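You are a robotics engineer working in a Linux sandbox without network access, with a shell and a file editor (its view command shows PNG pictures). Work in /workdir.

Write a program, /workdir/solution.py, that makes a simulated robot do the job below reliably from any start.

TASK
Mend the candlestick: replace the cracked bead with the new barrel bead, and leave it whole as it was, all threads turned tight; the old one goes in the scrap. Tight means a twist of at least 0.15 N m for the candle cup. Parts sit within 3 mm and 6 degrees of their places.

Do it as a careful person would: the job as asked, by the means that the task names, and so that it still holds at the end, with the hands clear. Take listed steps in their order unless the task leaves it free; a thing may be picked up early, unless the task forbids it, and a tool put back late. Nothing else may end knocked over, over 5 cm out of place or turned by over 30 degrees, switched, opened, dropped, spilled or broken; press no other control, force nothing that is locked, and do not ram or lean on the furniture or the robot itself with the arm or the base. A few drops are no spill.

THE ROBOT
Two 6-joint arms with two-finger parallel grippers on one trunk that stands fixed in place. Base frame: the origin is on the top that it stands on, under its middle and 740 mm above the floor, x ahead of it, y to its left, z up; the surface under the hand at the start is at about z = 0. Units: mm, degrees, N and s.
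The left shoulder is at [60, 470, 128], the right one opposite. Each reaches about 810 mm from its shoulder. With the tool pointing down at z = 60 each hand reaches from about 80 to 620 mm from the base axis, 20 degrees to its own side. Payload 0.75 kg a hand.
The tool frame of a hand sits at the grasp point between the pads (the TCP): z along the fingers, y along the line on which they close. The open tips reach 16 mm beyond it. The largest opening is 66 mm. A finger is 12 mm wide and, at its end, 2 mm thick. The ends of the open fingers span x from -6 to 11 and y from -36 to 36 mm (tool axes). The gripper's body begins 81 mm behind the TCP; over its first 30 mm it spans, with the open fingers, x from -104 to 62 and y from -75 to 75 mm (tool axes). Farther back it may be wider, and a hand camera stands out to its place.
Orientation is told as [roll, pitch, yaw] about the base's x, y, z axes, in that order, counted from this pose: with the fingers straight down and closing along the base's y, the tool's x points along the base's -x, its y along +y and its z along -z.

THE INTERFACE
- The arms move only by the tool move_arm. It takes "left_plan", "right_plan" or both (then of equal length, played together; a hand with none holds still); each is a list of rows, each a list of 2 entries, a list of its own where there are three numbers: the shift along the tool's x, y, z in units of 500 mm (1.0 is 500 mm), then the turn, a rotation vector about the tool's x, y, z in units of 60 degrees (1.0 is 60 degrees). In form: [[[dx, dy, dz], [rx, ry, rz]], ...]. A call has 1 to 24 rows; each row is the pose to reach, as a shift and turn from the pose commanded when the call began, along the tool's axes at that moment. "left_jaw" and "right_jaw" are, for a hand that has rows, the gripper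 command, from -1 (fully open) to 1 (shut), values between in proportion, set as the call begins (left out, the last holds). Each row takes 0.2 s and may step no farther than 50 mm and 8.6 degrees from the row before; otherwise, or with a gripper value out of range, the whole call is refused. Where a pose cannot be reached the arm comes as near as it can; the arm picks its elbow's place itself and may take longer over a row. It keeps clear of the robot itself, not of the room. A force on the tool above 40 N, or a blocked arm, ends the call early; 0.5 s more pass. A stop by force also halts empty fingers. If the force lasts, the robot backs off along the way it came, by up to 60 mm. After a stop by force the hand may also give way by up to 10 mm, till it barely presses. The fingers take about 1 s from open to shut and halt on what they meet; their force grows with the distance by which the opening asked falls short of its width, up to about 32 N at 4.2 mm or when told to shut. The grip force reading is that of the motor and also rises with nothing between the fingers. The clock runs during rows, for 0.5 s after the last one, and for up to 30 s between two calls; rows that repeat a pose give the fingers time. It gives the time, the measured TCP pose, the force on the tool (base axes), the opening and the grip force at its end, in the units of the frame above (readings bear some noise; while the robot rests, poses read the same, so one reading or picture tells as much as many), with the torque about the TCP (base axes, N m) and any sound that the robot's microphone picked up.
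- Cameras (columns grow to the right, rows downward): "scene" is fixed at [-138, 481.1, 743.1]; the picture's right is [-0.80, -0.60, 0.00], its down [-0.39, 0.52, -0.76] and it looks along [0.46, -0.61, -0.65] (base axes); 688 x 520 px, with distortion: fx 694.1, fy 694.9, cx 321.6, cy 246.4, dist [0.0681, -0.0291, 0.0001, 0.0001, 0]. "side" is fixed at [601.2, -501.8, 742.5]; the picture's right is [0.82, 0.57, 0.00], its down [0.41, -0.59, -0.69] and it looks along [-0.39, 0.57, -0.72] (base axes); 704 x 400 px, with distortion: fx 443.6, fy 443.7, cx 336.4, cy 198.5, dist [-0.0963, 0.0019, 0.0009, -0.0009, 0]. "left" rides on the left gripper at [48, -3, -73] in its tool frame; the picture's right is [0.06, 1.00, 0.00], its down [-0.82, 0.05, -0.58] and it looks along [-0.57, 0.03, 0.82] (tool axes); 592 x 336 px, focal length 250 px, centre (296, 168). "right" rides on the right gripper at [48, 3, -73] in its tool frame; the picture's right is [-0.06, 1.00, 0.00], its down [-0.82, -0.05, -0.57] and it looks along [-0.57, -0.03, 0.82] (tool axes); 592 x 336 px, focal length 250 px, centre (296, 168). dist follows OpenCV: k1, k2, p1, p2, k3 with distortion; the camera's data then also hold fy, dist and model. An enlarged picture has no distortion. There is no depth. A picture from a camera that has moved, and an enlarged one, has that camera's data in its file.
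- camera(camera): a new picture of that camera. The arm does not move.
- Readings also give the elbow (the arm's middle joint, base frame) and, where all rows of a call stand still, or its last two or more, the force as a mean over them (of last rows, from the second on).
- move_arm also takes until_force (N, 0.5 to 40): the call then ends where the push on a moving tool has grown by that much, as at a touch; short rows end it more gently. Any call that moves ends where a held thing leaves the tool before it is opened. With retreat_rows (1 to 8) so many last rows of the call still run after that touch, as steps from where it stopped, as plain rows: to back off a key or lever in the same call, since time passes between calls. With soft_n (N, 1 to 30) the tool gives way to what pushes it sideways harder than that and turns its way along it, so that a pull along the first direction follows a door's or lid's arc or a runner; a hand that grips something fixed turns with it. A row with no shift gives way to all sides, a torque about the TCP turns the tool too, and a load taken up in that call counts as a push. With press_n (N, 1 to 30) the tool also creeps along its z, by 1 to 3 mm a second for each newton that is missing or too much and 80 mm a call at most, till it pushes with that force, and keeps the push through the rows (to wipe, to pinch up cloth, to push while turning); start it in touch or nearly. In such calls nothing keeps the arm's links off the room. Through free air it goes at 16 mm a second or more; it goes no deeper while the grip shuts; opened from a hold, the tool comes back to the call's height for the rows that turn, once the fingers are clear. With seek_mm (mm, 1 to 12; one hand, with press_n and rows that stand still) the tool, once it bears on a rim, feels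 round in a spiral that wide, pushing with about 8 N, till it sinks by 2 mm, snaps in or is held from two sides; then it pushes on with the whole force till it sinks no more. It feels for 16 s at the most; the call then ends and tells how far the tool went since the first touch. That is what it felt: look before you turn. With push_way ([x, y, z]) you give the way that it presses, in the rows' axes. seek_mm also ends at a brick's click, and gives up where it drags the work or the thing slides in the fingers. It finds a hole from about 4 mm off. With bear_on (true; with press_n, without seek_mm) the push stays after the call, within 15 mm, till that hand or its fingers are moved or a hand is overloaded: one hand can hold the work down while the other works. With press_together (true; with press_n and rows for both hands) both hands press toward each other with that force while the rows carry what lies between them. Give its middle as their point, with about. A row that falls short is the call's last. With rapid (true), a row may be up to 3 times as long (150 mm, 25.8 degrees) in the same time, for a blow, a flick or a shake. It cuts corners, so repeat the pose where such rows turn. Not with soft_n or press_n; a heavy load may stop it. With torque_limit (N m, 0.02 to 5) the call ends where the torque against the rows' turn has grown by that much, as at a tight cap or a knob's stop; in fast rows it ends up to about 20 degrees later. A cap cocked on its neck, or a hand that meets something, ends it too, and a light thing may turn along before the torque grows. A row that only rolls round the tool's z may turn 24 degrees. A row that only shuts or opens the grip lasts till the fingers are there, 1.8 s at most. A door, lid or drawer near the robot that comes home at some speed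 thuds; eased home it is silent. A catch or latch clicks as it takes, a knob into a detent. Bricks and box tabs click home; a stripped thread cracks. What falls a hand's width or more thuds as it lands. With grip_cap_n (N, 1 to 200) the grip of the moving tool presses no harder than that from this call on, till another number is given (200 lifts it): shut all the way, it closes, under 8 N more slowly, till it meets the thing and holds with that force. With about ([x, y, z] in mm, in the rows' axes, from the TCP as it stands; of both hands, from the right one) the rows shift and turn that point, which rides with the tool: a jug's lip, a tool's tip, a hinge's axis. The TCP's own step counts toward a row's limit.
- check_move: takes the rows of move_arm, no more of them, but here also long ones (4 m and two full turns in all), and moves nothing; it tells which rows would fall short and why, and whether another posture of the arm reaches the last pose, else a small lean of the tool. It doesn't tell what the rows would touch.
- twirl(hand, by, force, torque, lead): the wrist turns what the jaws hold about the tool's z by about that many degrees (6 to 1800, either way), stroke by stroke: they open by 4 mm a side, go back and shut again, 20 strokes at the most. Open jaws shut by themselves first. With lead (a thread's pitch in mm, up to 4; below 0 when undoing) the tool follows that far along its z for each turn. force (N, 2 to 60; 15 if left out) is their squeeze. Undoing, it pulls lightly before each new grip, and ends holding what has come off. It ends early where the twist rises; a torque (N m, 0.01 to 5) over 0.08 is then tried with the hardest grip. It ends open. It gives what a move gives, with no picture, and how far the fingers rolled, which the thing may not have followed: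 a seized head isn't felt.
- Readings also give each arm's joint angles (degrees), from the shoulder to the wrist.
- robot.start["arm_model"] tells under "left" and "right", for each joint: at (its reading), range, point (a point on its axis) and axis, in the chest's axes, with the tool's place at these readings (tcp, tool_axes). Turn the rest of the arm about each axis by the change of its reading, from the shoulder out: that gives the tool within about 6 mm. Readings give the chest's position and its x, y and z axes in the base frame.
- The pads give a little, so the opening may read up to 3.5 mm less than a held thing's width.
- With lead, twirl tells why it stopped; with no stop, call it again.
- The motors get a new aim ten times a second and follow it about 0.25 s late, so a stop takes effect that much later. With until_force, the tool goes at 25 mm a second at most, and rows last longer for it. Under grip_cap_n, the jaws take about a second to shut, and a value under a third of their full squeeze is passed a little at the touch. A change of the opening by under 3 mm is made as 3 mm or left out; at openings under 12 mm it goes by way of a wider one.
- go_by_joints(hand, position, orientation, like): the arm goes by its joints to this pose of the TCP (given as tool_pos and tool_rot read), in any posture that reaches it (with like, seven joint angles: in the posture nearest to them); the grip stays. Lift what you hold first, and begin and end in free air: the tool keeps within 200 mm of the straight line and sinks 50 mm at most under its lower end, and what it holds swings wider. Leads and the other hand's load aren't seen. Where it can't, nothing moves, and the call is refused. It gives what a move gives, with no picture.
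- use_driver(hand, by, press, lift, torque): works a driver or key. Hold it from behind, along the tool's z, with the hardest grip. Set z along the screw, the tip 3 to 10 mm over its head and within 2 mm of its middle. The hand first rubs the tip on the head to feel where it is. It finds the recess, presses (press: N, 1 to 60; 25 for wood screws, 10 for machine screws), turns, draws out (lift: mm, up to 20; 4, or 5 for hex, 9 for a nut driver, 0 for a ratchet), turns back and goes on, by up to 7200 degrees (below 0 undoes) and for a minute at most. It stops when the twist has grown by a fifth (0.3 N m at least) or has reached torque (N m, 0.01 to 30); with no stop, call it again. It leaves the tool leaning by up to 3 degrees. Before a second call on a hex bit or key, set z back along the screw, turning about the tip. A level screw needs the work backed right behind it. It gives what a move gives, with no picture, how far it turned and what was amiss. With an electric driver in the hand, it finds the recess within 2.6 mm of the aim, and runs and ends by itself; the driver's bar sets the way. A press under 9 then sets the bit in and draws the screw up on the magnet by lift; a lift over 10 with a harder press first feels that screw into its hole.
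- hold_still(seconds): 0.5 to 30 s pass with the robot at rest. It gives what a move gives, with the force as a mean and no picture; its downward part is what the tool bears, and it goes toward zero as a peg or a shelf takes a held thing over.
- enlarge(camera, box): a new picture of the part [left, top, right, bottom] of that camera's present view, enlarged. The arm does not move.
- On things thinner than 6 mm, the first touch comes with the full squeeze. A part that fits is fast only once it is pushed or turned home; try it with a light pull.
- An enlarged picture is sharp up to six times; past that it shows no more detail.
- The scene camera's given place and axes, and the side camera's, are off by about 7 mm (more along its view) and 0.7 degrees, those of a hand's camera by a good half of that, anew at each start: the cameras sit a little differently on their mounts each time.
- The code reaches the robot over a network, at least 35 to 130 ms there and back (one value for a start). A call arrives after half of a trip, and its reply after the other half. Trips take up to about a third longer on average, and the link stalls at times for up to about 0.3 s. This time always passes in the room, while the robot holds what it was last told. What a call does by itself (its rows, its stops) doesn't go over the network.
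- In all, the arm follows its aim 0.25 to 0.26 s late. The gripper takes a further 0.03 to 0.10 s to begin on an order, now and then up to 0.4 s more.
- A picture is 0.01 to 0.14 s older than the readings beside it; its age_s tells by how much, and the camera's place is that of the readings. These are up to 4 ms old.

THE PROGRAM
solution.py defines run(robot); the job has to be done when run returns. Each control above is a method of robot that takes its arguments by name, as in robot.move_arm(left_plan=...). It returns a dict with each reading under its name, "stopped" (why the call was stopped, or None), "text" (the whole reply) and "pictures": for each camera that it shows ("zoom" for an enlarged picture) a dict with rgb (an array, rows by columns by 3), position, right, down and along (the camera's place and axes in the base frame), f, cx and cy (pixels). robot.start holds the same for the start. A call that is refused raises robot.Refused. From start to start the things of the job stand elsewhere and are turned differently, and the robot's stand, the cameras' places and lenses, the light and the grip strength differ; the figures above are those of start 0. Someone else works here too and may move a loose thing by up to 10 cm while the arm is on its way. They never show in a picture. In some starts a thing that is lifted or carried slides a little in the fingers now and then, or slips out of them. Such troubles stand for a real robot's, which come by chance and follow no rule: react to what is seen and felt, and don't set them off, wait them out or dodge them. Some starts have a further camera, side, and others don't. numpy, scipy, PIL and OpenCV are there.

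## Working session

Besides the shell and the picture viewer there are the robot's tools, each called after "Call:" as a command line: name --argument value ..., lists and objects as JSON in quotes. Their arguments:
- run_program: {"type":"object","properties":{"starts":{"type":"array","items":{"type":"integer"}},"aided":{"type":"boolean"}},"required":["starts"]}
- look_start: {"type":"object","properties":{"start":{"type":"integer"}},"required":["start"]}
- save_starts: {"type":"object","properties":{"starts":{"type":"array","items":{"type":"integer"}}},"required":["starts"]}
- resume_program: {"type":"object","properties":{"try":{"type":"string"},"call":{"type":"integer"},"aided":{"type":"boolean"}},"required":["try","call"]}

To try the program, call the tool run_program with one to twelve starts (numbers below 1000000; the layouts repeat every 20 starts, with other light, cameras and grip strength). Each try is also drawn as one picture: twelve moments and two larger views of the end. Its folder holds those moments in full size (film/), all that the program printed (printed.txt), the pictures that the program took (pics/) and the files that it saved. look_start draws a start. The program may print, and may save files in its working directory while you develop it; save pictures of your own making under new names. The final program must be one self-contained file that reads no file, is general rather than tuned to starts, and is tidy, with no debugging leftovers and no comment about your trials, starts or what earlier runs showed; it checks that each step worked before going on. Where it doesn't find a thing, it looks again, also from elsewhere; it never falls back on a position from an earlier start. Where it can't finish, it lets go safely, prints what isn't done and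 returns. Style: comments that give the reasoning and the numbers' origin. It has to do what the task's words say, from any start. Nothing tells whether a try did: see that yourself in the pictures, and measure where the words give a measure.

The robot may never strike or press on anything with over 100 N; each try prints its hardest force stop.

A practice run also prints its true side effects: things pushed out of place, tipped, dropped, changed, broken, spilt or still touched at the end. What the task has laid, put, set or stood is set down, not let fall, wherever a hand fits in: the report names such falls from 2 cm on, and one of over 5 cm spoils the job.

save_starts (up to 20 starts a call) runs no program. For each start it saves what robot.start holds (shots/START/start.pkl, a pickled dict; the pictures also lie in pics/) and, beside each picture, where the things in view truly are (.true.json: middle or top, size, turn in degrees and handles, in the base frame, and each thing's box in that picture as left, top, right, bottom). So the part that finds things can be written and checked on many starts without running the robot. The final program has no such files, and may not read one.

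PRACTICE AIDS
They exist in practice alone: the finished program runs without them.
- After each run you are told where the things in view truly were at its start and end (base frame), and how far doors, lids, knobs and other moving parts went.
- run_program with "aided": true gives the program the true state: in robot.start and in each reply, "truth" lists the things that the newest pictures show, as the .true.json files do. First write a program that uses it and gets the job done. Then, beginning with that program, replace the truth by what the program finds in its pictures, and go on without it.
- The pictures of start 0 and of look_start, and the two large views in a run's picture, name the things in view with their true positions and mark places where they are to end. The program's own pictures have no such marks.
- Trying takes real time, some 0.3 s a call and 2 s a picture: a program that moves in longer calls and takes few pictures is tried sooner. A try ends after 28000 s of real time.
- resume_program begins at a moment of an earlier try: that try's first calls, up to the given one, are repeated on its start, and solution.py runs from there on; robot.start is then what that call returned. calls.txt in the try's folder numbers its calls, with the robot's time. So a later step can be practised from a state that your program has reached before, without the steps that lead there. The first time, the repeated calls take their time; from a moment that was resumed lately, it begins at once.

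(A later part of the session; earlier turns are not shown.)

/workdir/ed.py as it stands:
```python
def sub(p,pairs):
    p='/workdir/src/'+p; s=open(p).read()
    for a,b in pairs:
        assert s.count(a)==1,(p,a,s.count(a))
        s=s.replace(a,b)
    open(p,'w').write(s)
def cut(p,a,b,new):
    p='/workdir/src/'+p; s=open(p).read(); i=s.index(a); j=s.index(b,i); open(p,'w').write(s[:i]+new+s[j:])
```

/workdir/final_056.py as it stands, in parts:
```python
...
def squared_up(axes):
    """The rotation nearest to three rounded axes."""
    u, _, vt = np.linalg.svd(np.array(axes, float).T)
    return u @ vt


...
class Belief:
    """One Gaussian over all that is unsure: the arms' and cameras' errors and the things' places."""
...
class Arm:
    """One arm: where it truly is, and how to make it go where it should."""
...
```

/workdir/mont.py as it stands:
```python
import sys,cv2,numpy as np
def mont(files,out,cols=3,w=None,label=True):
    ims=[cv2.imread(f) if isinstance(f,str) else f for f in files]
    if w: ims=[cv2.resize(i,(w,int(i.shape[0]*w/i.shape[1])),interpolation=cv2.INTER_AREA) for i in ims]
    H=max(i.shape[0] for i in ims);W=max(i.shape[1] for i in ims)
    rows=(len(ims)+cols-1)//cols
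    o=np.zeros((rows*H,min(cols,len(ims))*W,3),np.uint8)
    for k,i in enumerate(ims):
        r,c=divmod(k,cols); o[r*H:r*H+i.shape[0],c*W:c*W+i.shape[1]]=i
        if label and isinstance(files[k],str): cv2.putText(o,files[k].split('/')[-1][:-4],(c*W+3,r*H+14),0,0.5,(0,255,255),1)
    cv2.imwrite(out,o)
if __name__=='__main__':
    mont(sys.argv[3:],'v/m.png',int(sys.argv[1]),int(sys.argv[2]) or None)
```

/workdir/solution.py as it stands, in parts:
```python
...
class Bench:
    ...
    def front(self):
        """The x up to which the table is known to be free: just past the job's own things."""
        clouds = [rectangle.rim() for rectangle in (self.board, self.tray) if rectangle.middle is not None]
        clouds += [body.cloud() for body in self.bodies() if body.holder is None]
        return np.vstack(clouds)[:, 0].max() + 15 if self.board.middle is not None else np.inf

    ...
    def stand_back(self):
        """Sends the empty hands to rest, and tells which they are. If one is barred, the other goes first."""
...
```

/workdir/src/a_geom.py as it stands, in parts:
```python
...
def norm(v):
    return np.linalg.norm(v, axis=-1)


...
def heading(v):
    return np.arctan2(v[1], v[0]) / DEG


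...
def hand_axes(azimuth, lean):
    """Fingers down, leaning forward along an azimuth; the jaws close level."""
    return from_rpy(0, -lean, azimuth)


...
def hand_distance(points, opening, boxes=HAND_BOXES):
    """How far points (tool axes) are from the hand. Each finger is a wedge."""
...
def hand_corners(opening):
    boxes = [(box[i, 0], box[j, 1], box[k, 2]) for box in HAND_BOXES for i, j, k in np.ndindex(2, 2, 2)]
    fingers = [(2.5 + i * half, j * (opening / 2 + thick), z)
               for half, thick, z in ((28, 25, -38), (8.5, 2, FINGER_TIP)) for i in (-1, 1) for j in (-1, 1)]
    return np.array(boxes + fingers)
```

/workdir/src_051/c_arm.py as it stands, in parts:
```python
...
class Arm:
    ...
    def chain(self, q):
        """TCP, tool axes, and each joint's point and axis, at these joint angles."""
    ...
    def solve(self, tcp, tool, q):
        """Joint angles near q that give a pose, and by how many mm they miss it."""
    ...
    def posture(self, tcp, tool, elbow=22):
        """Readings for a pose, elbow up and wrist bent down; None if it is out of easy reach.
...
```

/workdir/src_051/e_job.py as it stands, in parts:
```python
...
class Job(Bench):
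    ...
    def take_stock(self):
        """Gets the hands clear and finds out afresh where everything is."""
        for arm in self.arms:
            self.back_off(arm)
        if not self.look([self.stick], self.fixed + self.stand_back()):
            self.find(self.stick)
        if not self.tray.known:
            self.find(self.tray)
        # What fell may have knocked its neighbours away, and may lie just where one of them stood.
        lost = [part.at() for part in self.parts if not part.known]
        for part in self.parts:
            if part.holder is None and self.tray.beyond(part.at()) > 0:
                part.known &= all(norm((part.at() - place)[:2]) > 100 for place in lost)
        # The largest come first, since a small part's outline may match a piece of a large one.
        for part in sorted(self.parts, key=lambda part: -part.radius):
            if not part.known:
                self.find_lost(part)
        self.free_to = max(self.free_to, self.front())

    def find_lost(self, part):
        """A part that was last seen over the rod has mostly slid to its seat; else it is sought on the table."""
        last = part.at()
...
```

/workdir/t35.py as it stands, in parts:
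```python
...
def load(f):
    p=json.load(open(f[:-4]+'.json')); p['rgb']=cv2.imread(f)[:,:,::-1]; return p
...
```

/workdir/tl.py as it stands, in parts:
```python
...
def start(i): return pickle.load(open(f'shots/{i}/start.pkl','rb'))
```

```bash
cd /workdir && grep -n "    def " src/d_bench.py; sed -n '/def obstacles/,/def look(/p' src/d_bench.py | head -260
```

```text
14:    def __init__(self, belief, name, shape, seat, grip_height, grip_depth, leans):
23:    def tumbled(self):
30:    def __init__(self, robot):
56:    def bodies(self):
59:    def riders(self, holder):
62:    def ground(self, point):
69:    def among_ours(self, place):
76:    def picture(self, camera, points=None, margin=10):
91:    def close_ups(self, wanted, cameras, margin=10):
95:    def fit(self, views, wanted, **limits):
98:    def look(self, wanted, cameras, margin=10, least=0.35):
110:    def viewpoint(self, arm, target, turn, lean, distance, gap=25):
123:    def obstacles(self, arm, without=()):
138:    def front(self):
144:    def clearance(self, arm, q, obstacles, opening, at_work=False):
165:    def travel(self, arm, goal):
172:        def moved(q, by):
177:        def raised(q, rise):
180:        def spare(route):
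191:        def routes():
214:    def rest(self, arm):
217:    def stand_back(self):
228:    def make_room(self, arm, point):
233:    def look_down_on(self, arm, place):
239:    def watch_rod(self):
248:    def overviews(self):
257:    def find_stick(self, views):
267:    def stands_at(self, part, place, view, views):
277:    def lies_at(self, part, place):
282:        def close_ups(cameras):
293:    def fit_best(self, views, part, starts, least, bonus=lambda: 0):
309:    def fit_any_way(self, part, place, views):
318:        def resting(axes, doubt):
322:        def bonus():
342:    def find_part(self, part, views):
365:    def find(self, thing):
375:    def calibrate(self, arm, viewpoints):
392:    def calibrate_fixed(self):
397:    def survey(self):
    def obstacles(self, arm, without=()):
        """Points on all that an arm must keep clear of, the other arm and the robot's three feet included."""
        without = [arm, *self.riders(arm), *without]
        clouds = [body.cloud() for body in self.bodies() if body not in without and body.holder not in without]
        clouds += [np.r_[foot[:2], z] + 55 * RING[::5]
                   for foot in ((0, 0), self.left.shoulder, self.right.shoulder) for z in (30, 70)]
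        if arm.other not in without:
            tcp, tool, pivots, _ = arm.other.true_chain(arm.other.q)
            clouds.append(tcp + hand_corners(FULL_OPENING) @ tool.T)
            links = np.linspace([pivots[2], pivots[4]], [pivots[4], tcp], 7)
            clouds.append((links[:, :, None] + 35 * RING[::10]).reshape(-1, 3))
        if self.tray.middle is not None:
            clouds.append(self.tray.rim())
        return np.vstack(clouds)

    def front(self):
        """The x up to which the table is known to be free: just past the job's own things."""
        clouds = [rectangle.rim() for rectangle in (self.board, self.tray) if rectangle.middle is not None]
        clouds += [body.cloud() for body in self.bodies() if body.holder is None]
        return np.vstack(clouds)[:, 0].max() + 15 if self.board.middle is not None else np.inf

    def clearance(self, arm, q, obstacles, opening, at_work=False):
        """The least gap (mm) between an arm in a posture, with what it holds, and all else.

        At work, the fingertips and what they hold are meant to be down on the table.
        """
        tcp, tool, pivots, _ = arm.true_chain(q)
        corners = tcp + hand_corners(opening) @ tool.T
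        near = obstacles[norm(obstacles - tcp) < 330]
        forearm = np.linspace(pivots[2], pivots[4], 9)
        # The leaflet stands somewhere past the front, and leans away by 20 degrees or more.
        gaps = [hand_distance((near - tcp) @ tool, opening), norm(obstacles[::3, None] - forearm).ravel() - 40,
                self.free_to + 0.35 * corners[:, 2] - corners[:, 0], corners[:-4 if at_work else None, 2] - BOARD_TOP]
        at, axes = arm.pose()
        for body in [] if at_work else self.riders(arm):
            base, frame = body.pose()
            base, frame = tcp + tool @ axes.T @ (base - at), tool @ axes.T @ frame
            local = (near - base) @ frame
            gaps.append(np.max([norm(local[:, :2]) - body.radius, -local[:, 2], local[:, 2] - body.height], 0))
            gaps.append((base + body.skin @ frame.T)[:, 2] - BOARD_TOP)
        return np.concatenate(gaps).min()

    def travel(self, arm, goal):
        """Takes an arm to a posture by the simplest route that keeps 20 mm clear of things, or nearly."""
        if abs(goal - arm.q).max() < 1.5 * DEG:
            return
        obstacles, opening = self.obstacles(arm), max(arm.opening, (1 - arm.jaw) * FULL_OPENING / 2)
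        ends = [(arm.true_chain(q)[0], self.clearance(arm, q, obstacles, opening)) for q in (arm.q, goal)]

        def moved(q, by):
            tcp, tool = arm.true_chain(q)[:2]
            q, miss = arm.readings_for(tcp + by, tool, q)
            return q if miss < 0.5 and arm.easy(q) else None

        def raised(q, rise):
            return moved(q, rise * unit(UP - arm.true_chain(q)[1][:, 2]))

        def spare(route):
            gaps = []
            for a, b in zip([arm.q] + route, route):
                count = int(max(norm(arm.chain(a)[0] - arm.chain(b)[0]) / 15, abs(a - b).max() / (4 * DEG))) + 2
                for q in np.linspace(a, b, count)[1:]:
                    # Close to either end, the gap that the end itself has will do.
                    tcp = arm.true_chain(q)[0]
                    need = min(20, *(gap - 2 + 0.2 * norm(tcp - end) for end, gap in ends))
                    gaps.append(self.clearance(arm, q, obstacles, opening) - need)
            return min(gaps)

        def routes():
            yield []
            # The higher end first steps out level, towards the lower one.
            (high, top), (_, low) = sorted(zip((arm.q, goal), (tcp for tcp, _ in ends)), key=lambda end: -end[1][2])
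            for share in (0.4, 0.7, 1):
                yield [moved(high, share * (low - top) * [1, 1, 0])]
            for rise in (40, 90, 160, 240):
                a, b = raised(arm.q, rise), raised(goal, rise)
                yield from ([b], [a], [a, b])
            for rise in (0, 40, 90):
                yield [raised(arm.q, rise), arm.rest, raised(goal, rise)]

        best = -12, None
        for route in routes():
            if all(q is not None for q in route):
                best = max(best, (spare(route + [goal]), route), key=lambda option: option[0])
                if best[0] >= 0:
                    break
        if best[1] is None:
            raise Setback('no clear way for the %s arm' % arm.name)
        note('route', arm.name, len(best[1]), round(best[0], 1), [int(gap) for _, gap in ends])
        arm.swing(best[1] + [goal])

    def rest(self, arm):
        self.travel(arm, arm.rest)

    def stand_back(self):
        """Sends the empty hands to rest, and tells which they are. If one is barred, the other goes first."""
        hands = [arm for arm in (self.right, self.left) if not self.riders(arm)]
        try:
            for arm in hands[::-1]:
                self.rest(arm)
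        except Setback:
            for arm in hands:
                self.rest(arm)
        return hands

    def make_room(self, arm, point):
        """Sends the other arm away if it is near where this one is to work."""
        if norm((arm.other.pose()[0] - point)[:2]) < 330:
            self.rest(arm.other)

    def look_down_on(self, arm, place):
        """Sets a hand where its camera sees a place on the table from above, if it reaches."""
        q = self.viewpoint(arm, place, 0, 0, 330, 60)
        if q is not None:
            self.travel(arm, q)

    def watch_rod(self):
        """Sets the left hand where its camera sees the rod from the side."""
        q = self.viewpoint(self.left, self.stick.at(135), 0, 36, 310)
        if q is not None and abs(q - self.left.q).max() > 4 * DEG:
            self.travel(self.left, q)
            self.left.relax()

    # -- finding things

    def overviews(self):
        """Yields pictures from all cameras; each time the hands look from somewhere else."""
        for x, y, turn in ((None,) * 3, (200, 130, 25), (150, 400, -35), (330, 250, 50)):
            for arm in self.stand_back():
                q = x and arm.posture(np.array([x, y * arm.side, 300.0]), hand_axes(-turn * arm.side, 0))
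                if q is not None:
                    self.travel(arm, q)
            yield [self.picture(camera) for camera in self.fixed + self.arms]

    def find_stick(self, views):
        """Looks for the green bead, and tries whether the whole stick stands there."""
        for view in views:
            for place in blobs(view, 'green', 46, 20)[:4]:
                if 100 < place[0] < 560 and abs(place[1]) < 420:
                    self.stick.put(place * [1, 1, 0], [20, 20, 0.01], 0.02)
                    if self.fit(self.close_ups([self.stick], [view.camera], 35), [self.stick], least=0.45):
                        return True
        return False

    def stands_at(self, part, place, view, views):
        """Tries whether a part stands upright where a picture shows its colour."""
        part.put(place * [1, 1, 0] + self.ground(place) * UP, [10, 10, 0.05], 0.02)
        if not self.fit(self.close_ups([part], [view.camera], 25), [part], least=0.55):
            return False
        # Out there it may be a picture on the leaflet, which a second camera would see elsewhere.
        seconds = [other.camera for other in views if other is not view and other.refresh().shows(part.at(), 20)]
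        return place[0] < self.free_to + 20 or any(self.fit(self.close_ups([part], [camera]), [part], least=0.55)
                                                   for camera in seconds)

    def lies_at(self, part, place):
        """Looks at a place from the room and then from above, and tries whether a lost part lies there."""
        others = [body for body in self.bodies() if body is not part]
        part.put(place * [1, 1, 0] + self.ground(place) * UP, 1, 1)

        def close_ups(cameras):
            cameras = [camera for camera in cameras if self.frames[camera].refresh().shows(place, 12)]
            return [view for view in self.close_ups([part], cameras, 25) if in_sight(view, part, others)]

        hands = self.stand_back()
        views = close_ups(self.fixed)
        for arm in hands:
            self.look_down_on(arm, place)
        near = close_ups(hands)
        return bool(near) and self.fit_any_way(part, place, views + near)

    def fit_best(self, views, part, starts, least, bonus=lambda: 0):
        """Fits a part from several starts (the arguments of its put), and keeps the fit that scores best.

        One that lies inside another body is no fit: the little of its outline that sticks out is easily met.
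        """
        before, fits = (self.belief.x, self.belief.cov, part.axes), []
        for start in starts:
            self.belief.x, self.belief.cov = before[0].copy(), before[1].copy()
            part.put(*start)
            share = self.fit(views, [part], least=least)
            if share and not any(part.overlaps(other) for other in self.bodies() if other is not part):
                note('way', share, float(bonus()), part.at(), angle(part.axis(), UP), heading(part.axis()))
                fits.append((share + bonus(), self.belief.x, self.belief.cov, part.axes))
        self.belief.x, self.belief.cov, part.axes = max(fits, key=lambda found: found[0])[1:] if fits else before
        return bool(fits)

    def fit_any_way(self, part, place, views):
        """Tries each way that a part may rest at a place. Tells whether one of them fits.

        The right part meets about 0.9 of its outline, and some other thing under 0.7. The barrel meets
        less, as the board is bluish too and its glaze mirrors the tray. A bead's outline is nearly round,
        and the pan's is much the same from both faces, so the way is also judged by where the bore shows.
        """
        least = 0.7 if part.colour != 'blue' else 0.4 if self.tray.beyond(place) < 0 else 0.55

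        def resting(axes, doubt):
            base = (place - axes[:, 2] * part.height / 2) * [1, 1, 0]
            return base + (self.ground(place) - (part.skin @ axes[2]).min()) * UP, [8, 8, 3], doubt, axes

        def bonus():
            return 0.4 * bore_marks(views, part, part.axis()[None])[0]

        ways = [(0, 0), (180, 0)] + [(tilt, azimuth) for tilt in (90, 50) for azimuth in range(0, 360, 30)]
        starts = [resting(tipped(*way), 15) for way in ways if not (part.reversible and way >= (90, 180))]
        if not self.fit_best(views, part, starts, least, bonus):
            return False
        if part.reversible:
            ways = np.array([tipped(tilt, azimuth) for tilt in range(0, 91, 3) for azimuth in range(0, 360, 4)])
            ways = [part.pose()[1], ways[bore_marks(views, part, ways[:, :, 2]).argmax()]]
            place = part.at(part.height / 2)
            self.fit_best(views, part, [resting(axes, 1.5) for axes in ways], least, bonus)
            if part.axis()[2] < 0:
                part.axes = part.axes * [1, -1, -1]
        if angle(part.axis(), UP) < 12 and abs(part.lowest() - self.ground(part.at())) < 3:
            part.stand_at(self.ground(part.at()))
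        note('lies', part.name, part.at(part.height / 2), angle(part.axis(), UP), heading(part.axis()))
        # A fit that floats or sinks into the table has matched some other thing.
        return -5 < part.lowest() < self.ground(part.at()) + 7

    def find_part(self, part, views):
        """Looks for a part by its colour, and tries the places that no other thing explains.

        At first it stands upright. One that was lost may lie any way, likely near where it was last
        seen, and not among other people's things, some of which look much like it.
        """
        others, last = [body for body in self.bodies() if body is not part], part.at()
        seen = [(place, view) for view in views
                for place in blobs(view, part.colour, part.height / 2, part.radius, others)[:6]
                if min(norm(place - arm.shoulder) for arm in self.arms) < 700]
        if self.surveyed:
            places = []
            for place in sorted((place for place, _ in seen), key=lambda place: norm(place - last) // 60) + [last]:
                if self.among_ours(place) and all(norm((place - tried)[:2]) > 12 for tried in places):
                    places.append(place * [1, 1, 0] + (self.ground(place) + part.height / 2) * UP)
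            found = any(self.lies_at(part, place) for place in places[:8])
        else:
            found = any(self.stands_at(part, place, view, views) for place, view in seen)
        if not found:
            part.put(last, 1, 1)
            part.known = False
        return found

    def find(self, thing):
        for views in self.overviews():
            if thing in (self.board, self.tray):
                found = thing.find(views)
            else:
                found = self.find_stick(views) if thing is self.stick else self.find_part(thing, views[::-1])
            if found:
                return
        raise Trouble('the %s was not found' % thing.name)

    def calibrate(self, arm, viewpoints):
        """Learns an arm's errors by viewing the stick from several sides, and its camera's from the fingertips."""
        fingers = False
        for turn, lean, distance in viewpoints:
            q = self.viewpoint(arm, self.stick.at(110), turn, lean, distance)
            if q is None:
                continue
            self.travel(arm, q)
```

```bash
cd /workdir && sed -n 300,345p runs/056_start147/calls.txt | tr '\n' ';'; echo; for n in 338 339 342 343 344 345 346 347 350 351 353 360 365 367 368 369 373 374 380 381 387 388 390; do f=$(ls runs/056_start147/pics/${n}_*.json); echo $(basename $f) $(python3 -c "import json;d=json.load(open('$f'));print(d['position'],d['along'])"); done; sed -n '/def carry/,/def on_cup/p' src/e_job.py; sed -n '/def check_held/,/def carry/p' src/e_job.py | tail -n +18
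```

```text
300 472.1 s enlarge;301 481.6 s move_arm;302 484.3 s move_arm;303 484.4 s camera;304 484.5 s camera;305 484.6 s camera;306 484.7 s camera;307 484.9 s enlarge;308 485.1 s enlarge;309 486.9 s move_arm;310 490.8 s move_arm;311 490.9 s enlarge;312 491.0 s enlarge;313 502.7 s move_arm;314 502.8 s enlarge;315 505.0 s move_arm;316 506.6 s move_arm;317 507.8 s move_arm;318 509.0 s move_arm;319 511.2 s move_arm;320 511.3 s enlarge;321 515.0 s move_arm;322 515.9 s go_by_joints;323 516.7 s move_arm;324 518.5 s move_arm;325 518.6 s enlarge;326 522.4 s move_arm;327 522.5 s enlarge;328 522.6 s enlarge;329 522.7 s enlarge;330 524.5 s move_arm;331 527.7 s move_arm;332 528.5 s move_arm;333 528.6 s enlarge;334 528.7 s enlarge;335 530.8 s move_arm;336 532.0 s move_arm;337 533.4 s move_arm;338 534.8 s move_arm;339 536.8 s move_arm;340 536.9 s enlarge;341 537.0 s enlarge;342 540.0 s move_arm;343 541.6 s move_arm;344 543.4 s move_arm;345 545.8 s move_arm;
338_zoom.json [155.4, -440.7, 293.3] [0.5414, 0.0658, -0.8381]
339_zoom.json [193.3, -23.6, 206.7] [0.3265, -0.8448, -0.4239]
342_scene.json [-33.9, 595.0, 982.0] [0.3167, -0.5608, -0.765]
343_side.json [-277.2, 167.2, 1419.7] [0.3872, -0.0271, -0.9216]
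344_left.json [141.0, 324.6, 349.4] [0.5727, -0.2948, -0.7649]
345_right.json [141.2, -325.5, 345.9] [0.5722, 0.2878, -0.768]
346_zoom.json [-33.9, 595.0, 982.0] [0.3167, -0.5608, -0.765]
347_zoom.json [-277.2, 167.2, 1419.7] [0.3872, -0.0271, -0.9216]
350_zoom.json [173.1, -380.9, 289.5] [0.478, 0.2591, -0.8393]
351_zoom.json [219.1, -10.3, 218.3] [0.3547, -0.7367, -0.5757]
353_zoom.json [261.6, -427.4, 125.7] [0.7363, 0.0998, -0.6692]
360_zoom.json [271.2, -424.6, 118.3] [0.7398, 0.094, -0.6663]
365_zoom.json [312.0, -214.0, 275.1] [0.5232, 0.5095, -0.6832]
367_zoom.json [-33.9, 595.0, 982.0] [0.3167, -0.5608, -0.765]
368_zoom.json [-277.2, 167.2, 1419.7] [0.3872, -0.0271, -0.9216]
369_zoom.json [139.3, 326.1, 349.4] [0.5729, -0.2953, -0.7646]
373_zoom.json [216.4, 116.9, 232.7] [0.4544, -0.8293, -0.3254]
374_zoom.json [312.0, -189.9, 276.1] [0.5262, 0.5215, -0.6717]
380_zoom.json [216.2, 117.4, 233.0] [0.4553, -0.828, -0.3274]
381_zoom.json [311.8, -192.0, 246.6] [0.5333, 0.5248, -0.6636]
387_zoom.json [216.1, 117.5, 233.3] [0.4556, -0.8279, -0.3271]
388_zoom.json [306.1, -200.4, 237.8] [0.5286, 0.526, -0.6662]
390_zoom.json [270.3, -328.8, 126.3] [0.6458, 0.3634, -0.6714]
    def carry(self, part, goal):
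        """One trip of a part: to its goal, or to where it can be taken better."""
        if part.tumbled():
            return self.stand_up(part)
        arm, lean, place = self.plan(part, goal)
        note('plan', part.name, arm.name, lean, place)
        for point in [part.at()] * (part.holder is None) + [place] * (place is not None):
            self.make_room(arm, point)
        if part.holder is not arm:
            self.pick_up(arm, part, lean)
        if place is None:
            self.put_on_rod(arm, part)
        else:
            self.set_down(arm, part, place)

    # -- the thread

    def on_cup(self, turn, depth=0.0):
        note('held', part.name, self.belief.x[part.slots[3:]] - part.grip_point, angle(part.axis(), -arm.pose()[1][:, 2]))

    def set_down(self, arm, part, place):
        azimuth = self.approach(arm, part, place, None)
        if azimuth is None:
            raise Setback('no room to set the %s down' % part.name)
        self.travel(arm, self.posture(arm, *self.pose_for(arm, part, place + 32 * UP, azimuth)))
        self.check_held(arm, part)
        if self.tray.beyond(place) < 0 and not self.tray.lies_round(place, [self.picture(arm)]):
            raise Setback('the scrap tray is not where it was')
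        arm.glide(*self.pose_for(arm, part, place + 6 * UP, azimuth))
        # Aiming a little too deep makes sure that it touches; the soft arm then presses with 1 or 2 N.
        # The fingertips must not press, though, or they would drag the board along as they open.
        tcp, tool = self.pose_for(arm, part, place - 1.5 * UP, azimuth)
        arm.glide(*clear_of_floor(tcp, tool, place[2]), step=3, free=False)
        note('down', part.name, part.at() - place)
        # One that is let go leaning may settle either way, so it is then looked at from all sides.
        upright = angle(part.axis(), UP) < 8
        self.let_go(arm, part, None)
        part.known = upright and self.look([part], [arm])

    def posture(self, arm, tcp, tool):
        q = arm.posture(tcp, tool)
        if q is None:
            raise Setback('the %s arm cannot reach that far' % arm.name)
        return q

    def offset_on_rod(self, part):
        """How far a part's bore is off the rod, and its height on the stick."""
        offset = part.at() - self.stick.at()
        return norm(offset[:2]), offset[2]

    def put_on_rod(self, arm, part):
        seat = part.seat + THREAD_LENGTH * (part is self.cup)
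        azimuth = self.approach(arm, part, self.stick.at(seat), None, on_rod=True)
        if azimuth is None:
            raise Setback('the rod is out of reach')

        def pose(height):
            return self.pose_for(arm, part, self.stick.at(height), azimuth)

        self.travel(arm, self.posture(arm, *pose(ROD_TOP + 20)))
        self.watch_rod()
        entry = max(seat - 1.5, ROD_TOP - 9)
        for _ in range(5):
            part.unsettle([1, 0.05, 1], 1)
            if not self.look_at_rod([part]):
                raise Setback('the %s and the rod are not both seen' % part.name)
            # The bores' chamfers catch the rod's tip from about 2.5 mm off.
            arm.settle(*pose(ROD_TOP + 5), 0.8, tries=4)
            note('aimed', part.name, part.at() - self.stick.at())
            arm.glide(*pose(entry), step=3, free=False)
            part.unsettle([0.7, 0.05, 1], 1)
            seen = self.look_at_rod([part])
            off, height = self.offset_on_rod(part)
            note('entered', part.name, seen, part.at() - self.stick.at(), angle(part.axis(), UP))
            if seen and off < 3 and height < max(seat + 1.8, entry + 4):
                break
            arm.shift((ROD_TOP + 20 - height) * UP, step=6)
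        else:
            self.carry(part, self.board)
            part.known = False
            raise Setback('the %s would not go on the rod' % part.name)
        if entry > seat:
            if entry > seat + 12:
                arm.glide(*pose(seat + 6), step=7, free=False)
            arm.glide(*pose(seat - 1.5), step=3, free=False)
        note('seated', part.name, part.at() - self.stick.at(seat))
        self.let_go(arm, part, self.stick)
        part.put(self.stick.at(seat), [1, 1, 1.2], 1, holder=self.stick)
        seen = self.look_at_rod([part])
        off, height = self.offset_on_rod(part)
        note('left', part.name, seen, part.at() - self.stick.at(seat))
        if not seen or off > 3 or abs(height - seat) > 2:
            part.known = False
            raise Setback('the %s does not sit on its seat' % part.name)

    def pick_up(self, arm, part, lean):
        self.reach_for(arm, part, lean)
        self.take_hold(arm, part)
        self.lift(arm, part)

    def stand_up(self, part):
        """Takes a tumbled part with the hand leaning far one way, and sets it down leaning the other way."""
        half_way = angle(part.axis(), UP) / 2
        leans = sorted(TUMBLED_LEANS, key=lambda lean: abs(abs(lean - 5) - half_way))
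        for skew, lean, arm in itertools.product(SKEWS, leans, (self.right, self.left)):
            if self.approach(arm, part, part.at(), lean, turns=self.turns_for(arm, part, lean, skew)) is None:
                continue
            note('stand', part.name, arm.name, lean, skew)
            if skew == 0:
                self.make_room(arm, part.at())
                self.pick_up(arm, part, lean)
                return self.carry(part, self.board)
            place = self.spot_for(part, [(arm, lean)])
            if place is not None:
                return self.move_clear(arm, part, lean, skew, place)
        raise Trouble('the %s lies where no hand can take it' % part.name)

    def move_clear(self, arm, part, lean, skew, place):
        """Takes a tumbled part askew, only to lay it where there is room to take it properly.

        The jaws may swing it round as they close, so it is laid down by the fingertips' height and sought afresh.
        """
        tool = hand_axes(self.approach(arm, part, place, lean, turns=HANDY_TURNS), lean)
        for point in (part.at(), place):
            self.make_room(arm, point)
        self.reach_for(arm, part, lean, skew)
        tcp = place + (arm.pose()[0][2] - part.lowest() - 1) * UP
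        arm.set_jaws(0)
        if arm.opening < min(part.width, part.height) - 7:
            part.known = False
            raise Setback('the jaws did not close on the %s' % part.name)
        part.hand_over(arm)
        arm.shift(35 * UP, step=8, free=False)
        self.travel(arm, self.posture(arm, tcp + 32 * UP, tool))
        arm.glide(tcp + 7 * UP, tool)
        arm.glide(*clear_of_floor(tcp, tool, place[2]), step=3, free=False)
        self.let_go(arm, part, None)
        part.known = False

    def carry(self, part, goal):
```

```bash
cd /workdir && sed -n 1,116p src/c_arm.py; sed -n '/def viewpoint/,/def obstacles/p' src/d_bench.py; python3 mont.py 3 520 runs/056_start147/pics/{351_zoom,360_zoom,365_zoom,367_zoom,368_zoom,369_zoom}.png
```

```text
# ---------------------------------------------------------------- the arms

JOINTS = [0, 1, 3, 4, 5, 6]        # the interface lists a seventh, which is locked
FULL_OPENING = 66.0
FULL_GRIP = 200.0                  # the cap on the grip's force that lifts any cap


class Arm:
    """One arm: where it truly is, and how to make it go where it should."""

    def __init__(self, robot, belief, name):
        self.robot, self.belief, self.name, self.gains = robot, belief, name, np.ones(3)
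        self.side = 1 if name == 'left' else -1
        model, start = robot.start['arm_model'][name], robot.start
        chest, chest_axes = np.array(start['chest position']), squared_up(start['chest axes'])
        self.zero = np.array(model['at'])[JOINTS] * DEG
        self.limits = np.array(model['range'])[JOINTS] * DEG
        self.pivots = chest + np.array(model['point'])[JOINTS] @ chest_axes.T
        self.hinges = unit(np.array(model['axis'])[JOINTS] @ chest_axes.T)
        self.zero_pose = chest + chest_axes @ model['tcp'], chest_axes @ squared_up(model['tool_axes'])
        self.shoulder = self.pivots[1]
        # The hand's camera in tool axes, as the interface gives it.
        self.lens = np.array([47.7, -2.85 * self.side, -73.1])
        self.lens_axes = squared_up([[0.06 * self.side, 0.9982, 0], [-0.8165, 0.049 * self.side, -0.5752],
                                     [-0.574, 0.0345 * self.side, 0.818]])
        # Why the readings are off: the joints' zeros (most at the wrist), bending
        # under weight, how the arm stands, how the camera sits, and a small
        # remainder that is new at every pose.
        self.offsets = belief.add(np.array([1, 0.7, 0.7, 3, 2.5, 2]) * DEG)
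        self.bending = belief.add(np.array([0.02, 0.25, 0.4, 1, 1, 0.02]) * DEG)
        self.stand = belief.add([0.5 * DEG] * 3 + [3] * 3)
        self.mount = belief.add([0.45 * DEG] * 3 + [6] * 3)
        self.remainder = belief.add([0.08 * DEG] * 3 + [0.3] * 3)
        # Why a joint rests off its command (degrees): sag per unit of load, half
        # the width of its friction band, that band's growth with the arm's reach,
        # and a drifting rest. These starting values are refined at every move.
        self.lag = np.array([[0, 0.28, 0, 0], [0.44, 0.02, 0.31, 0], [0.38, 0.16, 0.17, 0],
                             [1.3, 0.15, 0, 0], [0.8, 0.17, 0, 0], [0, 0.2, 0, 0]]) * DEG
        self.lag_cov = np.tile(np.diag(np.array([0.05, 0.06, 0.03, 0.3]) * DEG) ** 2, (6, 1, 1))
        self.q, self.bias, self.way = self.zero.copy(), np.zeros(6), np.zeros(6)
        self.jaw, self.other, self.pose_key = -1.0, None, None
        self.read(start)
        self.command = self.command_for(self.q, self.way)

    # -- kinematics

    def chain(self, q):
        """TCP, tool axes, and each joint's point and axis, at these joint angles."""
        turn, shift, pivots, hinges = np.eye(3), np.zeros(3), np.empty((6, 3)), np.empty((6, 3))
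        for j in range(6):
            pivots[j], hinges[j] = turn @ self.pivots[j] + shift, turn @ self.hinges[j]
            turn = turn @ rotation(self.hinges[j] * (q[j] - self.zero[j]))
            shift = pivots[j] - turn @ self.pivots[j]
        return turn @ self.zero_pose[0] + shift, turn @ self.zero_pose[1], pivots, hinges

    def solve(self, tcp, tool, q):
        """Joint angles near q that give a pose, and by how many mm they miss it."""
        q = q.copy()
        for _ in range(40):
            at, axes, pivots, hinges = self.chain(q)
            miss = np.r_[tcp - at, 200 * rotvec(tool @ axes.T)]
            if norm(miss) < 0.01:
                break
            jacobian = np.vstack([np.cross(hinges, at - pivots).T, 200 * hinges.T])
            step = np.linalg.solve(jacobian.T @ jacobian + 4 * np.eye(6), jacobian.T @ miss)
            q += step * min(1, 0.3 / abs(step).max())
        return q, norm(miss)

    def weight_on(self, q):
        """The arm's own weight on each joint, in units of a 300 mm lever."""
        tcp, _, pivots, hinges = self.chain(q)
        lever = np.cross(UP, hinges)
        return sum(share * ((point - pivots) * lever).sum(1) * (np.arange(6) <= last)
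                   for point, share, last in ((pivots[2], 0.3, 1), (pivots[4], 0.7, 2), (tcp, 0.7, 4))) / -300

    def true_chain(self, q):
        x = self.belief.x
        tcp, tool, pivots, hinges = self.chain(q + x[self.offsets] + x[self.bending] * self.weight_on(q))
        turn = rotation(x[self.stand[:3]])
        shift = self.shoulder + x[self.stand[3:]] - turn @ self.shoulder
        return turn @ tcp + shift, turn @ tool, pivots @ turn.T + shift, hinges @ turn.T

    def readings_for(self, tcp, tool, near):
        """The joint readings at which the hand truly has this pose, and by how much they miss."""
        x = self.belief.x
        turn = rotation(x[self.stand[:3]])
        q, miss = self.solve(self.shoulder + turn.T @ (tcp - self.shoulder - x[self.stand[3:]]),
                             turn.T @ tool, near + x[self.offsets])
        return q - x[self.offsets] - x[self.bending] * self.weight_on(q - x[self.offsets]), miss

    def posture(self, tcp, tool, elbow=22):
        """Readings for a pose, elbow up and wrist bent down; None if it is out of easy reach.

        The straighter the elbow, the less exactly the hand follows, so fine work asks for more bend.
        """
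        bearing = heading(tcp - 150 * tool[:, 2] - self.shoulder)
        roll = (heading(np.cross(tool[:, 1], UP)) - bearing + 180) % 360 - 180
        q, miss = self.readings_for(tcp, tool, np.array([-self.side * bearing, 0, 85, 0, 60, self.side * roll]) * DEG)
        return q if miss < 0.5 and self.easy(q) and q[2] > elbow * DEG else None

    def easy(self, q):
        """Off the joints' stops, neither elbow nor wrist straight, and not folded onto the arm's own foot."""
        return ((q > self.limits[:, 0] + 4 * DEG).all() and (q < self.limits[:, 1] - 4 * DEG).all()
                and 22 * DEG < q[2] < 160 * DEG and q[4] > 12 * DEG and abs(q[3]) < 100 * DEG)

    def pose(self):
        """The true TCP and tool axes, as far as is known."""
        key = self.q.tobytes() + self.belief.x[self.offsets[0]:self.remainder[-1] + 1].tobytes()
        if key != self.pose_key:
            tcp, tool, _, _ = self.true_chain(self.q)
            x = self.belief.x[self.remainder]
            self.pose_key, self.pose_now = key, (tcp + x[3:], rotation(x[:3]) @ tool)
        return self.pose_now

    def viewpoint(self, arm, target, turn, lean, distance, gap=25):
        """A posture from which a hand's camera sees a point, as near to the wished one as reach allows."""
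        bearing = heading(target - arm.shoulder)
        for more_lean, more_distance, share in ((0, 0, 1), (10, 0, 1), (10, 30, 0.7), (20, 40, 0.6), (-10, 0, 1),
                                                (25, 80, 0.4), (10, 120, 0.3), (30, 140, 0), (-20, -40, 0.5)):
            tool = hand_axes(bearing + turn * share, min(lean + more_lean, 42))
            q = arm.posture(target - tool @ (arm.lens_axes[:, 2] * (distance + more_distance) + arm.lens), tool)
            if q is not None and self.clearance(arm, q, self.obstacles(arm), FULL_OPENING) > gap:
                return q
        return None

    # -- keeping clear

    def obstacles(self, arm, without=()):
```

View /workdir/v/m.png

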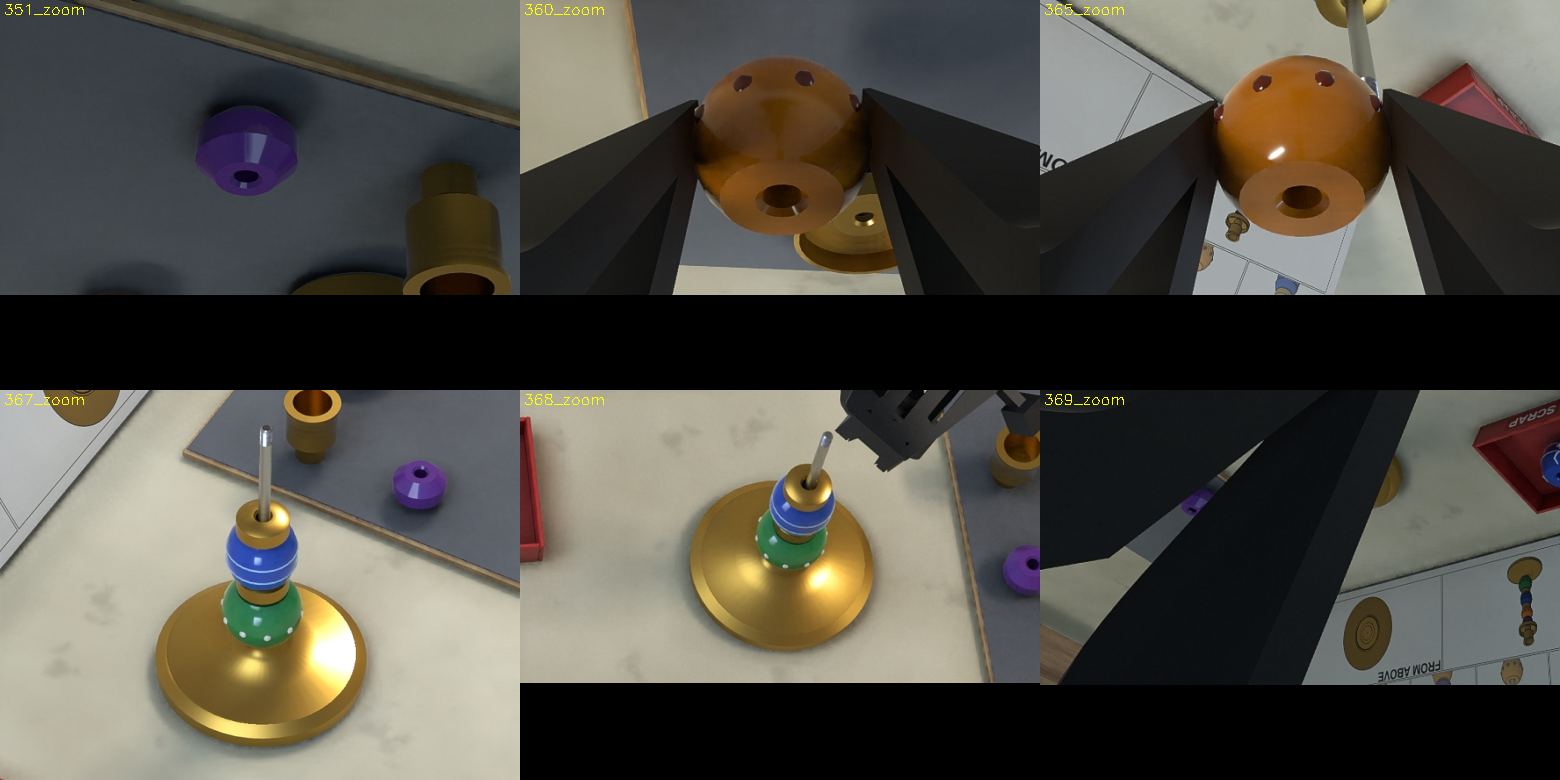

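```bash
cd /workdir && cat > t48.py <<'E'
import pickle,json,glob,numpy as np
import importlib.util
sp=importlib.util.spec_from_file_location('s','final_056.py'); s=importlib.util.module_from_spec(sp); sp.loader.exec_module(s)
np.set_printoptions(precision=1,suppress=True)
class R: pass
r=R(); r.start=pickle.load(open(sorted(glob.glob('shots/*/start.pkl'))[0],'rb'))
b=s.Belief(); L=s.Arm(r,b,'left'); Rr=s.Arm(r,b,'right')
def q_of(arm,f):
    d=json.load(open(f)); 
    return d
def pose(arm,d):
    ax=s.squared_up([d['right'],d['down'],d['along']]); tool=ax@arm.lens_axes.T
    return np.array(d['position'])-tool@arm.lens,tool
P='runs/056_start147/pics/'
for arm,n in ((L,'351_zoom'),(L,'339_zoom'),(L,'373_zoom'),(L,'344_left'),(Rr,'365_zoom'),(Rr,'360_zoom')):
    d=json.load(open(P+n+'.json')); print(n,d)
E
python3 t48.py; sed -n '/^class View/,/^class /p' src/*.py | head -60
```

```text
351_zoom {'position': [219.1, -10.3, 218.3], 'right': [0.9156, 0.3985, 0.0542], 'down': [0.1895, -0.5464, 0.8158], 'along': [0.3547, -0.7367, -0.5757], 'f': 1422.4, 'cx': 310.2, 'cy': 142.4, 'age_s': 0.014}
339_zoom {'position': [193.3, -23.6, 206.7], 'right': [0.9386, 0.3429, 0.0396], 'down': [0.1118, -0.4107, 0.9049], 'along': [0.3265, -0.8448, -0.4239], 'f': 1613.8, 'cx': 308.9, 'cy': 148.6, 'age_s': 0.02}
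373_zoom {'position': [216.4, 116.9, 232.7], 'right': [0.8819, 0.4702, 0.0336], 'down': [0.125, -0.3023, 0.945], 'along': [0.4544, -0.8293, -0.3254], 'f': 385.0, 'cx': 298.3, 'cy': 201.9, 'age_s': 0.035}
344_left {'position': [141.0, 324.6, 349.4], 'right': [0.4501, 0.8929, -0.0072], 'down': [0.6851, -0.3401, 0.6441], 'along': [0.5727, -0.2948, -0.7649], 'f': 249.8, 'cx': 296.0, 'cy': 168.0, 'age_s': 0.022}
365_zoom {'position': [312.0, -214.0, 275.1], 'right': [-0.6886, 0.7251, 0.0134], 'down': [0.5021, 0.4634, 0.7301], 'along': [0.5232, 0.5095, -0.6832], 'f': 537.9, 'cx': 299.2, 'cy': 208.9, 'age_s': 0.039}
360_zoom {'position': [271.2, -424.6, 118.3], 'right': [-0.1109, 0.9937, 0.0171], 'down': [0.6637, 0.0613, 0.7456], 'along': [0.7398, 0.094, -0.6663], 'f': 534.5, 'cx': 299.2, 'cy': 207.6, 'age_s': 0.02}
class View:
    """A picture without distortion or colour cast, seen from where its camera is believed to be."""

    def __init__(self, picture, camera):
        self.camera = camera
        # The cut-off keeps a highlight white, whatever the gains.
        self.rgb = np.minimum(picture['rgb'] * camera.gains, 255 * camera.gains.min()).astype(np.float32)
        self.given_place = np.array(picture['position'], float)
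        self.given_axes = squared_up([picture['right'], picture['down'], picture['along']])
        self.f, self.centre = picture['f'], np.array([picture['cx'], picture['cy']], float)
        self.size = np.array(self.rgb.shape[1::-1])
        if picture.get('dist') is not None:
            ideal = np.array([[self.f, 0, self.centre[0]], [0, self.f, self.centre[1]], [0, 0, 1]])
            lens = ideal.copy()
            lens[1, 1] = picture.get('fy', self.f)
            self.rgb = cv2.undistort(self.rgb, lens, np.array(picture['dist'], float), None, ideal)

    def refresh(self):
        self.place, self.axes = self.camera.camera_pose(self)
        return self

    def depth(self, points):
        return (points - self.place) @ self.axes[:, 2]

    def pixel(self, points):
        d = (points - self.place) @ self.axes
        return self.centre + self.f * d[..., :2] / np.maximum(d[..., 2:], 1.0)

    def ray(self, pixels):
        uv = (np.asarray(pixels, float) - self.centre) / self.f
        return unit(np.concatenate([uv, np.ones_like(uv[..., :1])], -1) @ self.axes.T)

    def on_level(self, pixels, z):
        ray = self.ray(pixels)
        return self.place + ray * (z - self.place[2]) / np.minimum(ray[..., 2:], -1e-3)

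    def shows(self, points, margin=3):
        uv = self.pixel(points)
        return ((uv > margin) & (uv < self.size - margin)).all(-1) & (self.depth(points) > 10)

    def sample(self, pixels, image=None):
        uv = (pixels - 0.5).astype(np.float32)
        return cv2.remap(self.rgb if image is None else image, uv[..., 0], uv[..., 1],
                         cv2.INTER_LINEAR, borderMode=cv2.BORDER_REPLICATE)

    def across(self, points, normals, steps):
        """Colours along each point's normal, smoothed along the outline."""
        line = self.pixel(points)[:, None] + normals[:, None] * steps[:, None]
        tangent = (normals[:, ::-1] * [-1, 1])[:, None]
        return sum(self.sample(line + k * tangent) for k in (-1.5, 0, 1.5)) / 3

    def pull(self, points, normals):
        """Rows that tell how far (mm) a twist of these points moves them along their normals."""
        lean = -((self.pixel(points) - self.centre) * normals).sum(1) / self.f
        direction = np.c_[normals, lean] @ self.axes.T
        return np.c_[np.cross(points, direction), direction]


SIGHT_LINE = np.r_[np.arange(-20, 30, 2.0), np.arange(30, 220, 5.0)]
```

```bash
cd /workdir && cat >> t48.py <<'E'
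print('----')
def report(name,arm,cam,az,lean):
    tool=s.hand_axes(az,lean); tcp=np.array(cam)-tool@arm.lens
    bearing=s.heading(tcp-150*tool[:,2]-arm.shoulder); roll=(az-bearing+180)%360-180
    q,miss=arm.solve(tcp,tool,np.array([-arm.side*bearing,0,85,0,60,arm.side*roll])*s.DEG)
    at,_,piv,h=arm.chain(q); J=np.vstack([np.cross(h,at-piv).T/1000,h.T])
    F=np.linalg.inv(J.T)[:3]
    print(name,'tcp',tcp,'q',q/s.DEG,'miss %.1f'%miss,'N per N m of joints 1..6',np.linalg.norm(F,axis=0))
    return tcp,tool,piv
b0=s.heading(np.array([343,-268,16])-L.shoulder)
l=report('left at stop',L,[219.1,-10.3,218.3],b0,20)
report('left 339',L,[193.3,-23.6,206.7],s.heading(np.array([350,-420,16])-L.shoulder),30)
report('left watch',L,[216.4,116.9,232.7],s.heading(np.array([355,-140,135])-L.shoulder),36)
rr=report('right after',Rr,[312.0,-214.0,275.1],44.5,15)
cl=l[0]+s.hand_corners(66)@l[1].T; cr=rr[0]+s.hand_corners(30)@rr[1].T
print('gap',s.hand_distance((cl-rr[0])@rr[1],30).min(),s.hand_distance((cr-l[0])@l[1],66).min())
for lean in (0,10,20,30):
  for dist in (330,370,410,450,470):
    tool=s.hand_axes(b0,lean); t=np.array([343,-268,16.]); q=L.posture(t-tool@(L.lens_axes[:,2]*dist+L.lens),tool); print(lean,dist,None if q is None else q/s.DEG)
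E
python3 t48.py | sed -n '/----/,$p'; grep -h "mv " runs/054_start*/log.txt | python3 -c "
import sys,re,numpy as np
v=[]
for l in sys.stdin:
    m=re.search(r'mv (\w) \[([^]]*)\] lean (\S+) F \[([^]]*)\]',l)
    F=np.array([float(x) for x in m.group(4).split(',')]); v.append((np.linalg.norm(F),m.group(1),m.group(2),m.group(3)))
v.sort(reverse=True)
print(len(v)); [print(x) for x in v[:25]]"
```

```text
----
left at stop tcp [246.8 -74.5 165.9] q [71.3 31.4 58.4 -0.8 70.2  2.4] miss 0.0 N per N m of joints 1..6 [2.  4.5 8.3 0.7 4.5 2.1]
left 339 tcp [220.1 -96.7 167.2] q [74.7 27.2 67.9 -1.7 54.9  3.3] miss 0.0 N per N m of joints 1..6 [2.  3.9 7.  1.2 4.  2.5]
left watch tcp [254.5  44.7 201.6] q [ 65.8  -0.4 103.   -1.5  41.5   2.4] miss 0.0 N per N m of joints 1..6 [2.9 3.3 4.6 2.5 3.3 4.2]
right after tcp [ 360.4 -170.5  216.8] q [45.   2.6 90.3 -0.1 72.2  0.5] miss 0.0 N per N m of joints 1..6 [2.7 3.3 5.2 0.7 3.4 2.8]
gap 12.323594311444952 11.101181440540493
0 330 None
0 370 None
0 410 None
0 450 None
0 470 None
10 330 None
10 370 None
10 410 None
10 450 [ 70.5  37.8  24.8  -0.3 107.5   1.3]
10 470 [ 70.6  33.6  29.4  -0.3 107.    1.4]
20 330 [70.  35.2 54.5 -0.3 70.3  0.9]
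20 370 [70.2 26.9 64.1 -0.4 69.   1.2]
20 410 [70.4 19.5 71.5 -0.5 69.1  1.5]
20 450 [70.7 12.6 77.2 -0.6 70.3  1.8]
20 470 [70.9  9.3 79.6 -0.7 71.2  1.9]
30 330 [70.1 25.2 81.3 -0.8 43.5  1.4]
30 370 [70.3 17.5 90.1 -1.  42.5  1.8]
30 410 [70.7 10.  97.5 -1.2 42.5  2.3]
30 450 [ 71.    2.6 104.   -1.5  43.5   2.8]
30 470 [ 71.3  -1.1 106.8  -1.6  44.3   3. ]
4177
(np.float64(16.06424601405245), 'r', '351.1  17.0 201.2', '20.8')
(np.float64(16.061755819336813), 'r', '214.8 194.4  21.8', '29.2')
(np.float64(15.864425612041554), 'r', '355.9  13.5 202.7', '21.2')
(np.float64(15.861904047118681), 'r', '355.7  13.9 202.3', '21.2')
(np.float64(15.826875876179733), 'r', '352.1  16.8 201.4', '20.9')
(np.float64(15.682474294574819), 'r', '354.4  15.3 202.2', '21.2')
(np.float64(15.621139523094978), 'r', '184.9 147.0  55.9', '29.0')
(np.float64(15.616017418023073), 'r', '347.4 -89.6 201.9', '2.1')
(np.float64(15.237125713204575), 'r', '258.0 169.9  28.9', '28.9')
(np.float64(15.20164464786623), 'r', '407.2 -93.6 247.2', '5.1')
(np.float64(15.041941364066009), 'r', '355.9  13.1 202.7', '21.3')
(np.float64(15.03761949245957), 'r', '355.5  13.9 201.5', '20.8')
(np.float64(14.917439458566607), 'r', '352.0  17.2 201.4', '21.0')
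(np.float64(14.862705002791383), 'r', '354.6  15.1 202.3', '21.0')
(np.float64(14.833745312630928), 'r', '356.1  13.5 201.6', '20.9')
(np.float64(14.768886213929607), 'r', '301.9 136.3  60.4', '30.0')
(np.float64(14.751949023773097), 'r', '356.0  12.9 202.7', '21.3')
(np.float64(14.52205219657332), 'r', '347.2 -89.8 201.8', '1.9')
(np.float64(14.407289821475793), 'r', '350.0  13.5 213.0', '15.7')
(np.float64(14.393401265857907), 'r', '353.6  13.4 215.0', '15.9')
(np.float64(14.372891149660878), 'r', '353.2  11.4 199.0', '15.7')
(np.float64(14.368716017793655), 'r', '352.6  16.9 202.5', '40.4')
(np.float64(14.353048456686823), 'r', '356.7  13.1 216.9', '15.0')
(np.float64(14.32131278898691), 'r', '355.6  11.9 212.9', '14.9')
(np.float64(14.297202523570826), 'r', '351.1  13.3 198.3', '16.2')
```

```bash
cd /workdir && python3 - <<'E'
from ed import *
sub('src/e_job.py',[("""                self.find_lost(part)
        self.free_to = max(self.free_to, self.front())
""","""                self.find_lost(part)
        self.free_to = max(self.free_to, self.front())
        # A hand that stayed where it searched from could be in the other's way at the rod.
        self.stand_back()
""")])
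E
python3 fin.py && python3 -m py_compile solution.py && diff final_056.py solution.py; cp solution.py final_057.py
```

```text
unused camera_pose view
unused attrs set()
2165 lines; long: []
Traceback (most recent call last):
  File "<stdin>", line 2, in <module>
  File "/workdir/ed.py", line 2, in sub
    p='/workdir/src/'+p; s=open(p).read()
                           ~~~~^^^
FileNotFoundError: [Errno 2] No such file or directory: '/workdir/src/src/e_job.py'
```

```bash
cd /workdir && python3 - <<'E'
from ed import *
sub('e_job.py',[("""                self.find_lost(part)
        self.free_to = max(self.free_to, self.front())
""","""                self.find_lost(part)
        self.free_to = max(self.free_to, self.front())
        # A hand that stayed where it searched from could be in the other's way at the rod.
        self.stand_back()
""")])
E
python3 fin.py && python3 -m py_compile solution.py && diff final_056.py solution.py; cp solution.py final_057.py; grep -n "watch_rod()" solution.py
```

```text
unused camera_pose view
unused attrs set()
2167 lines; long: []
2042a2043,2044
>         # A hand that stayed where it searched from could be in the other's way at the rod.
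>         self.stand_back()
1780:        self.watch_rod()
1888:                self.watch_rod()
2050:            self.watch_rod()
2069:        self.watch_rod()
```

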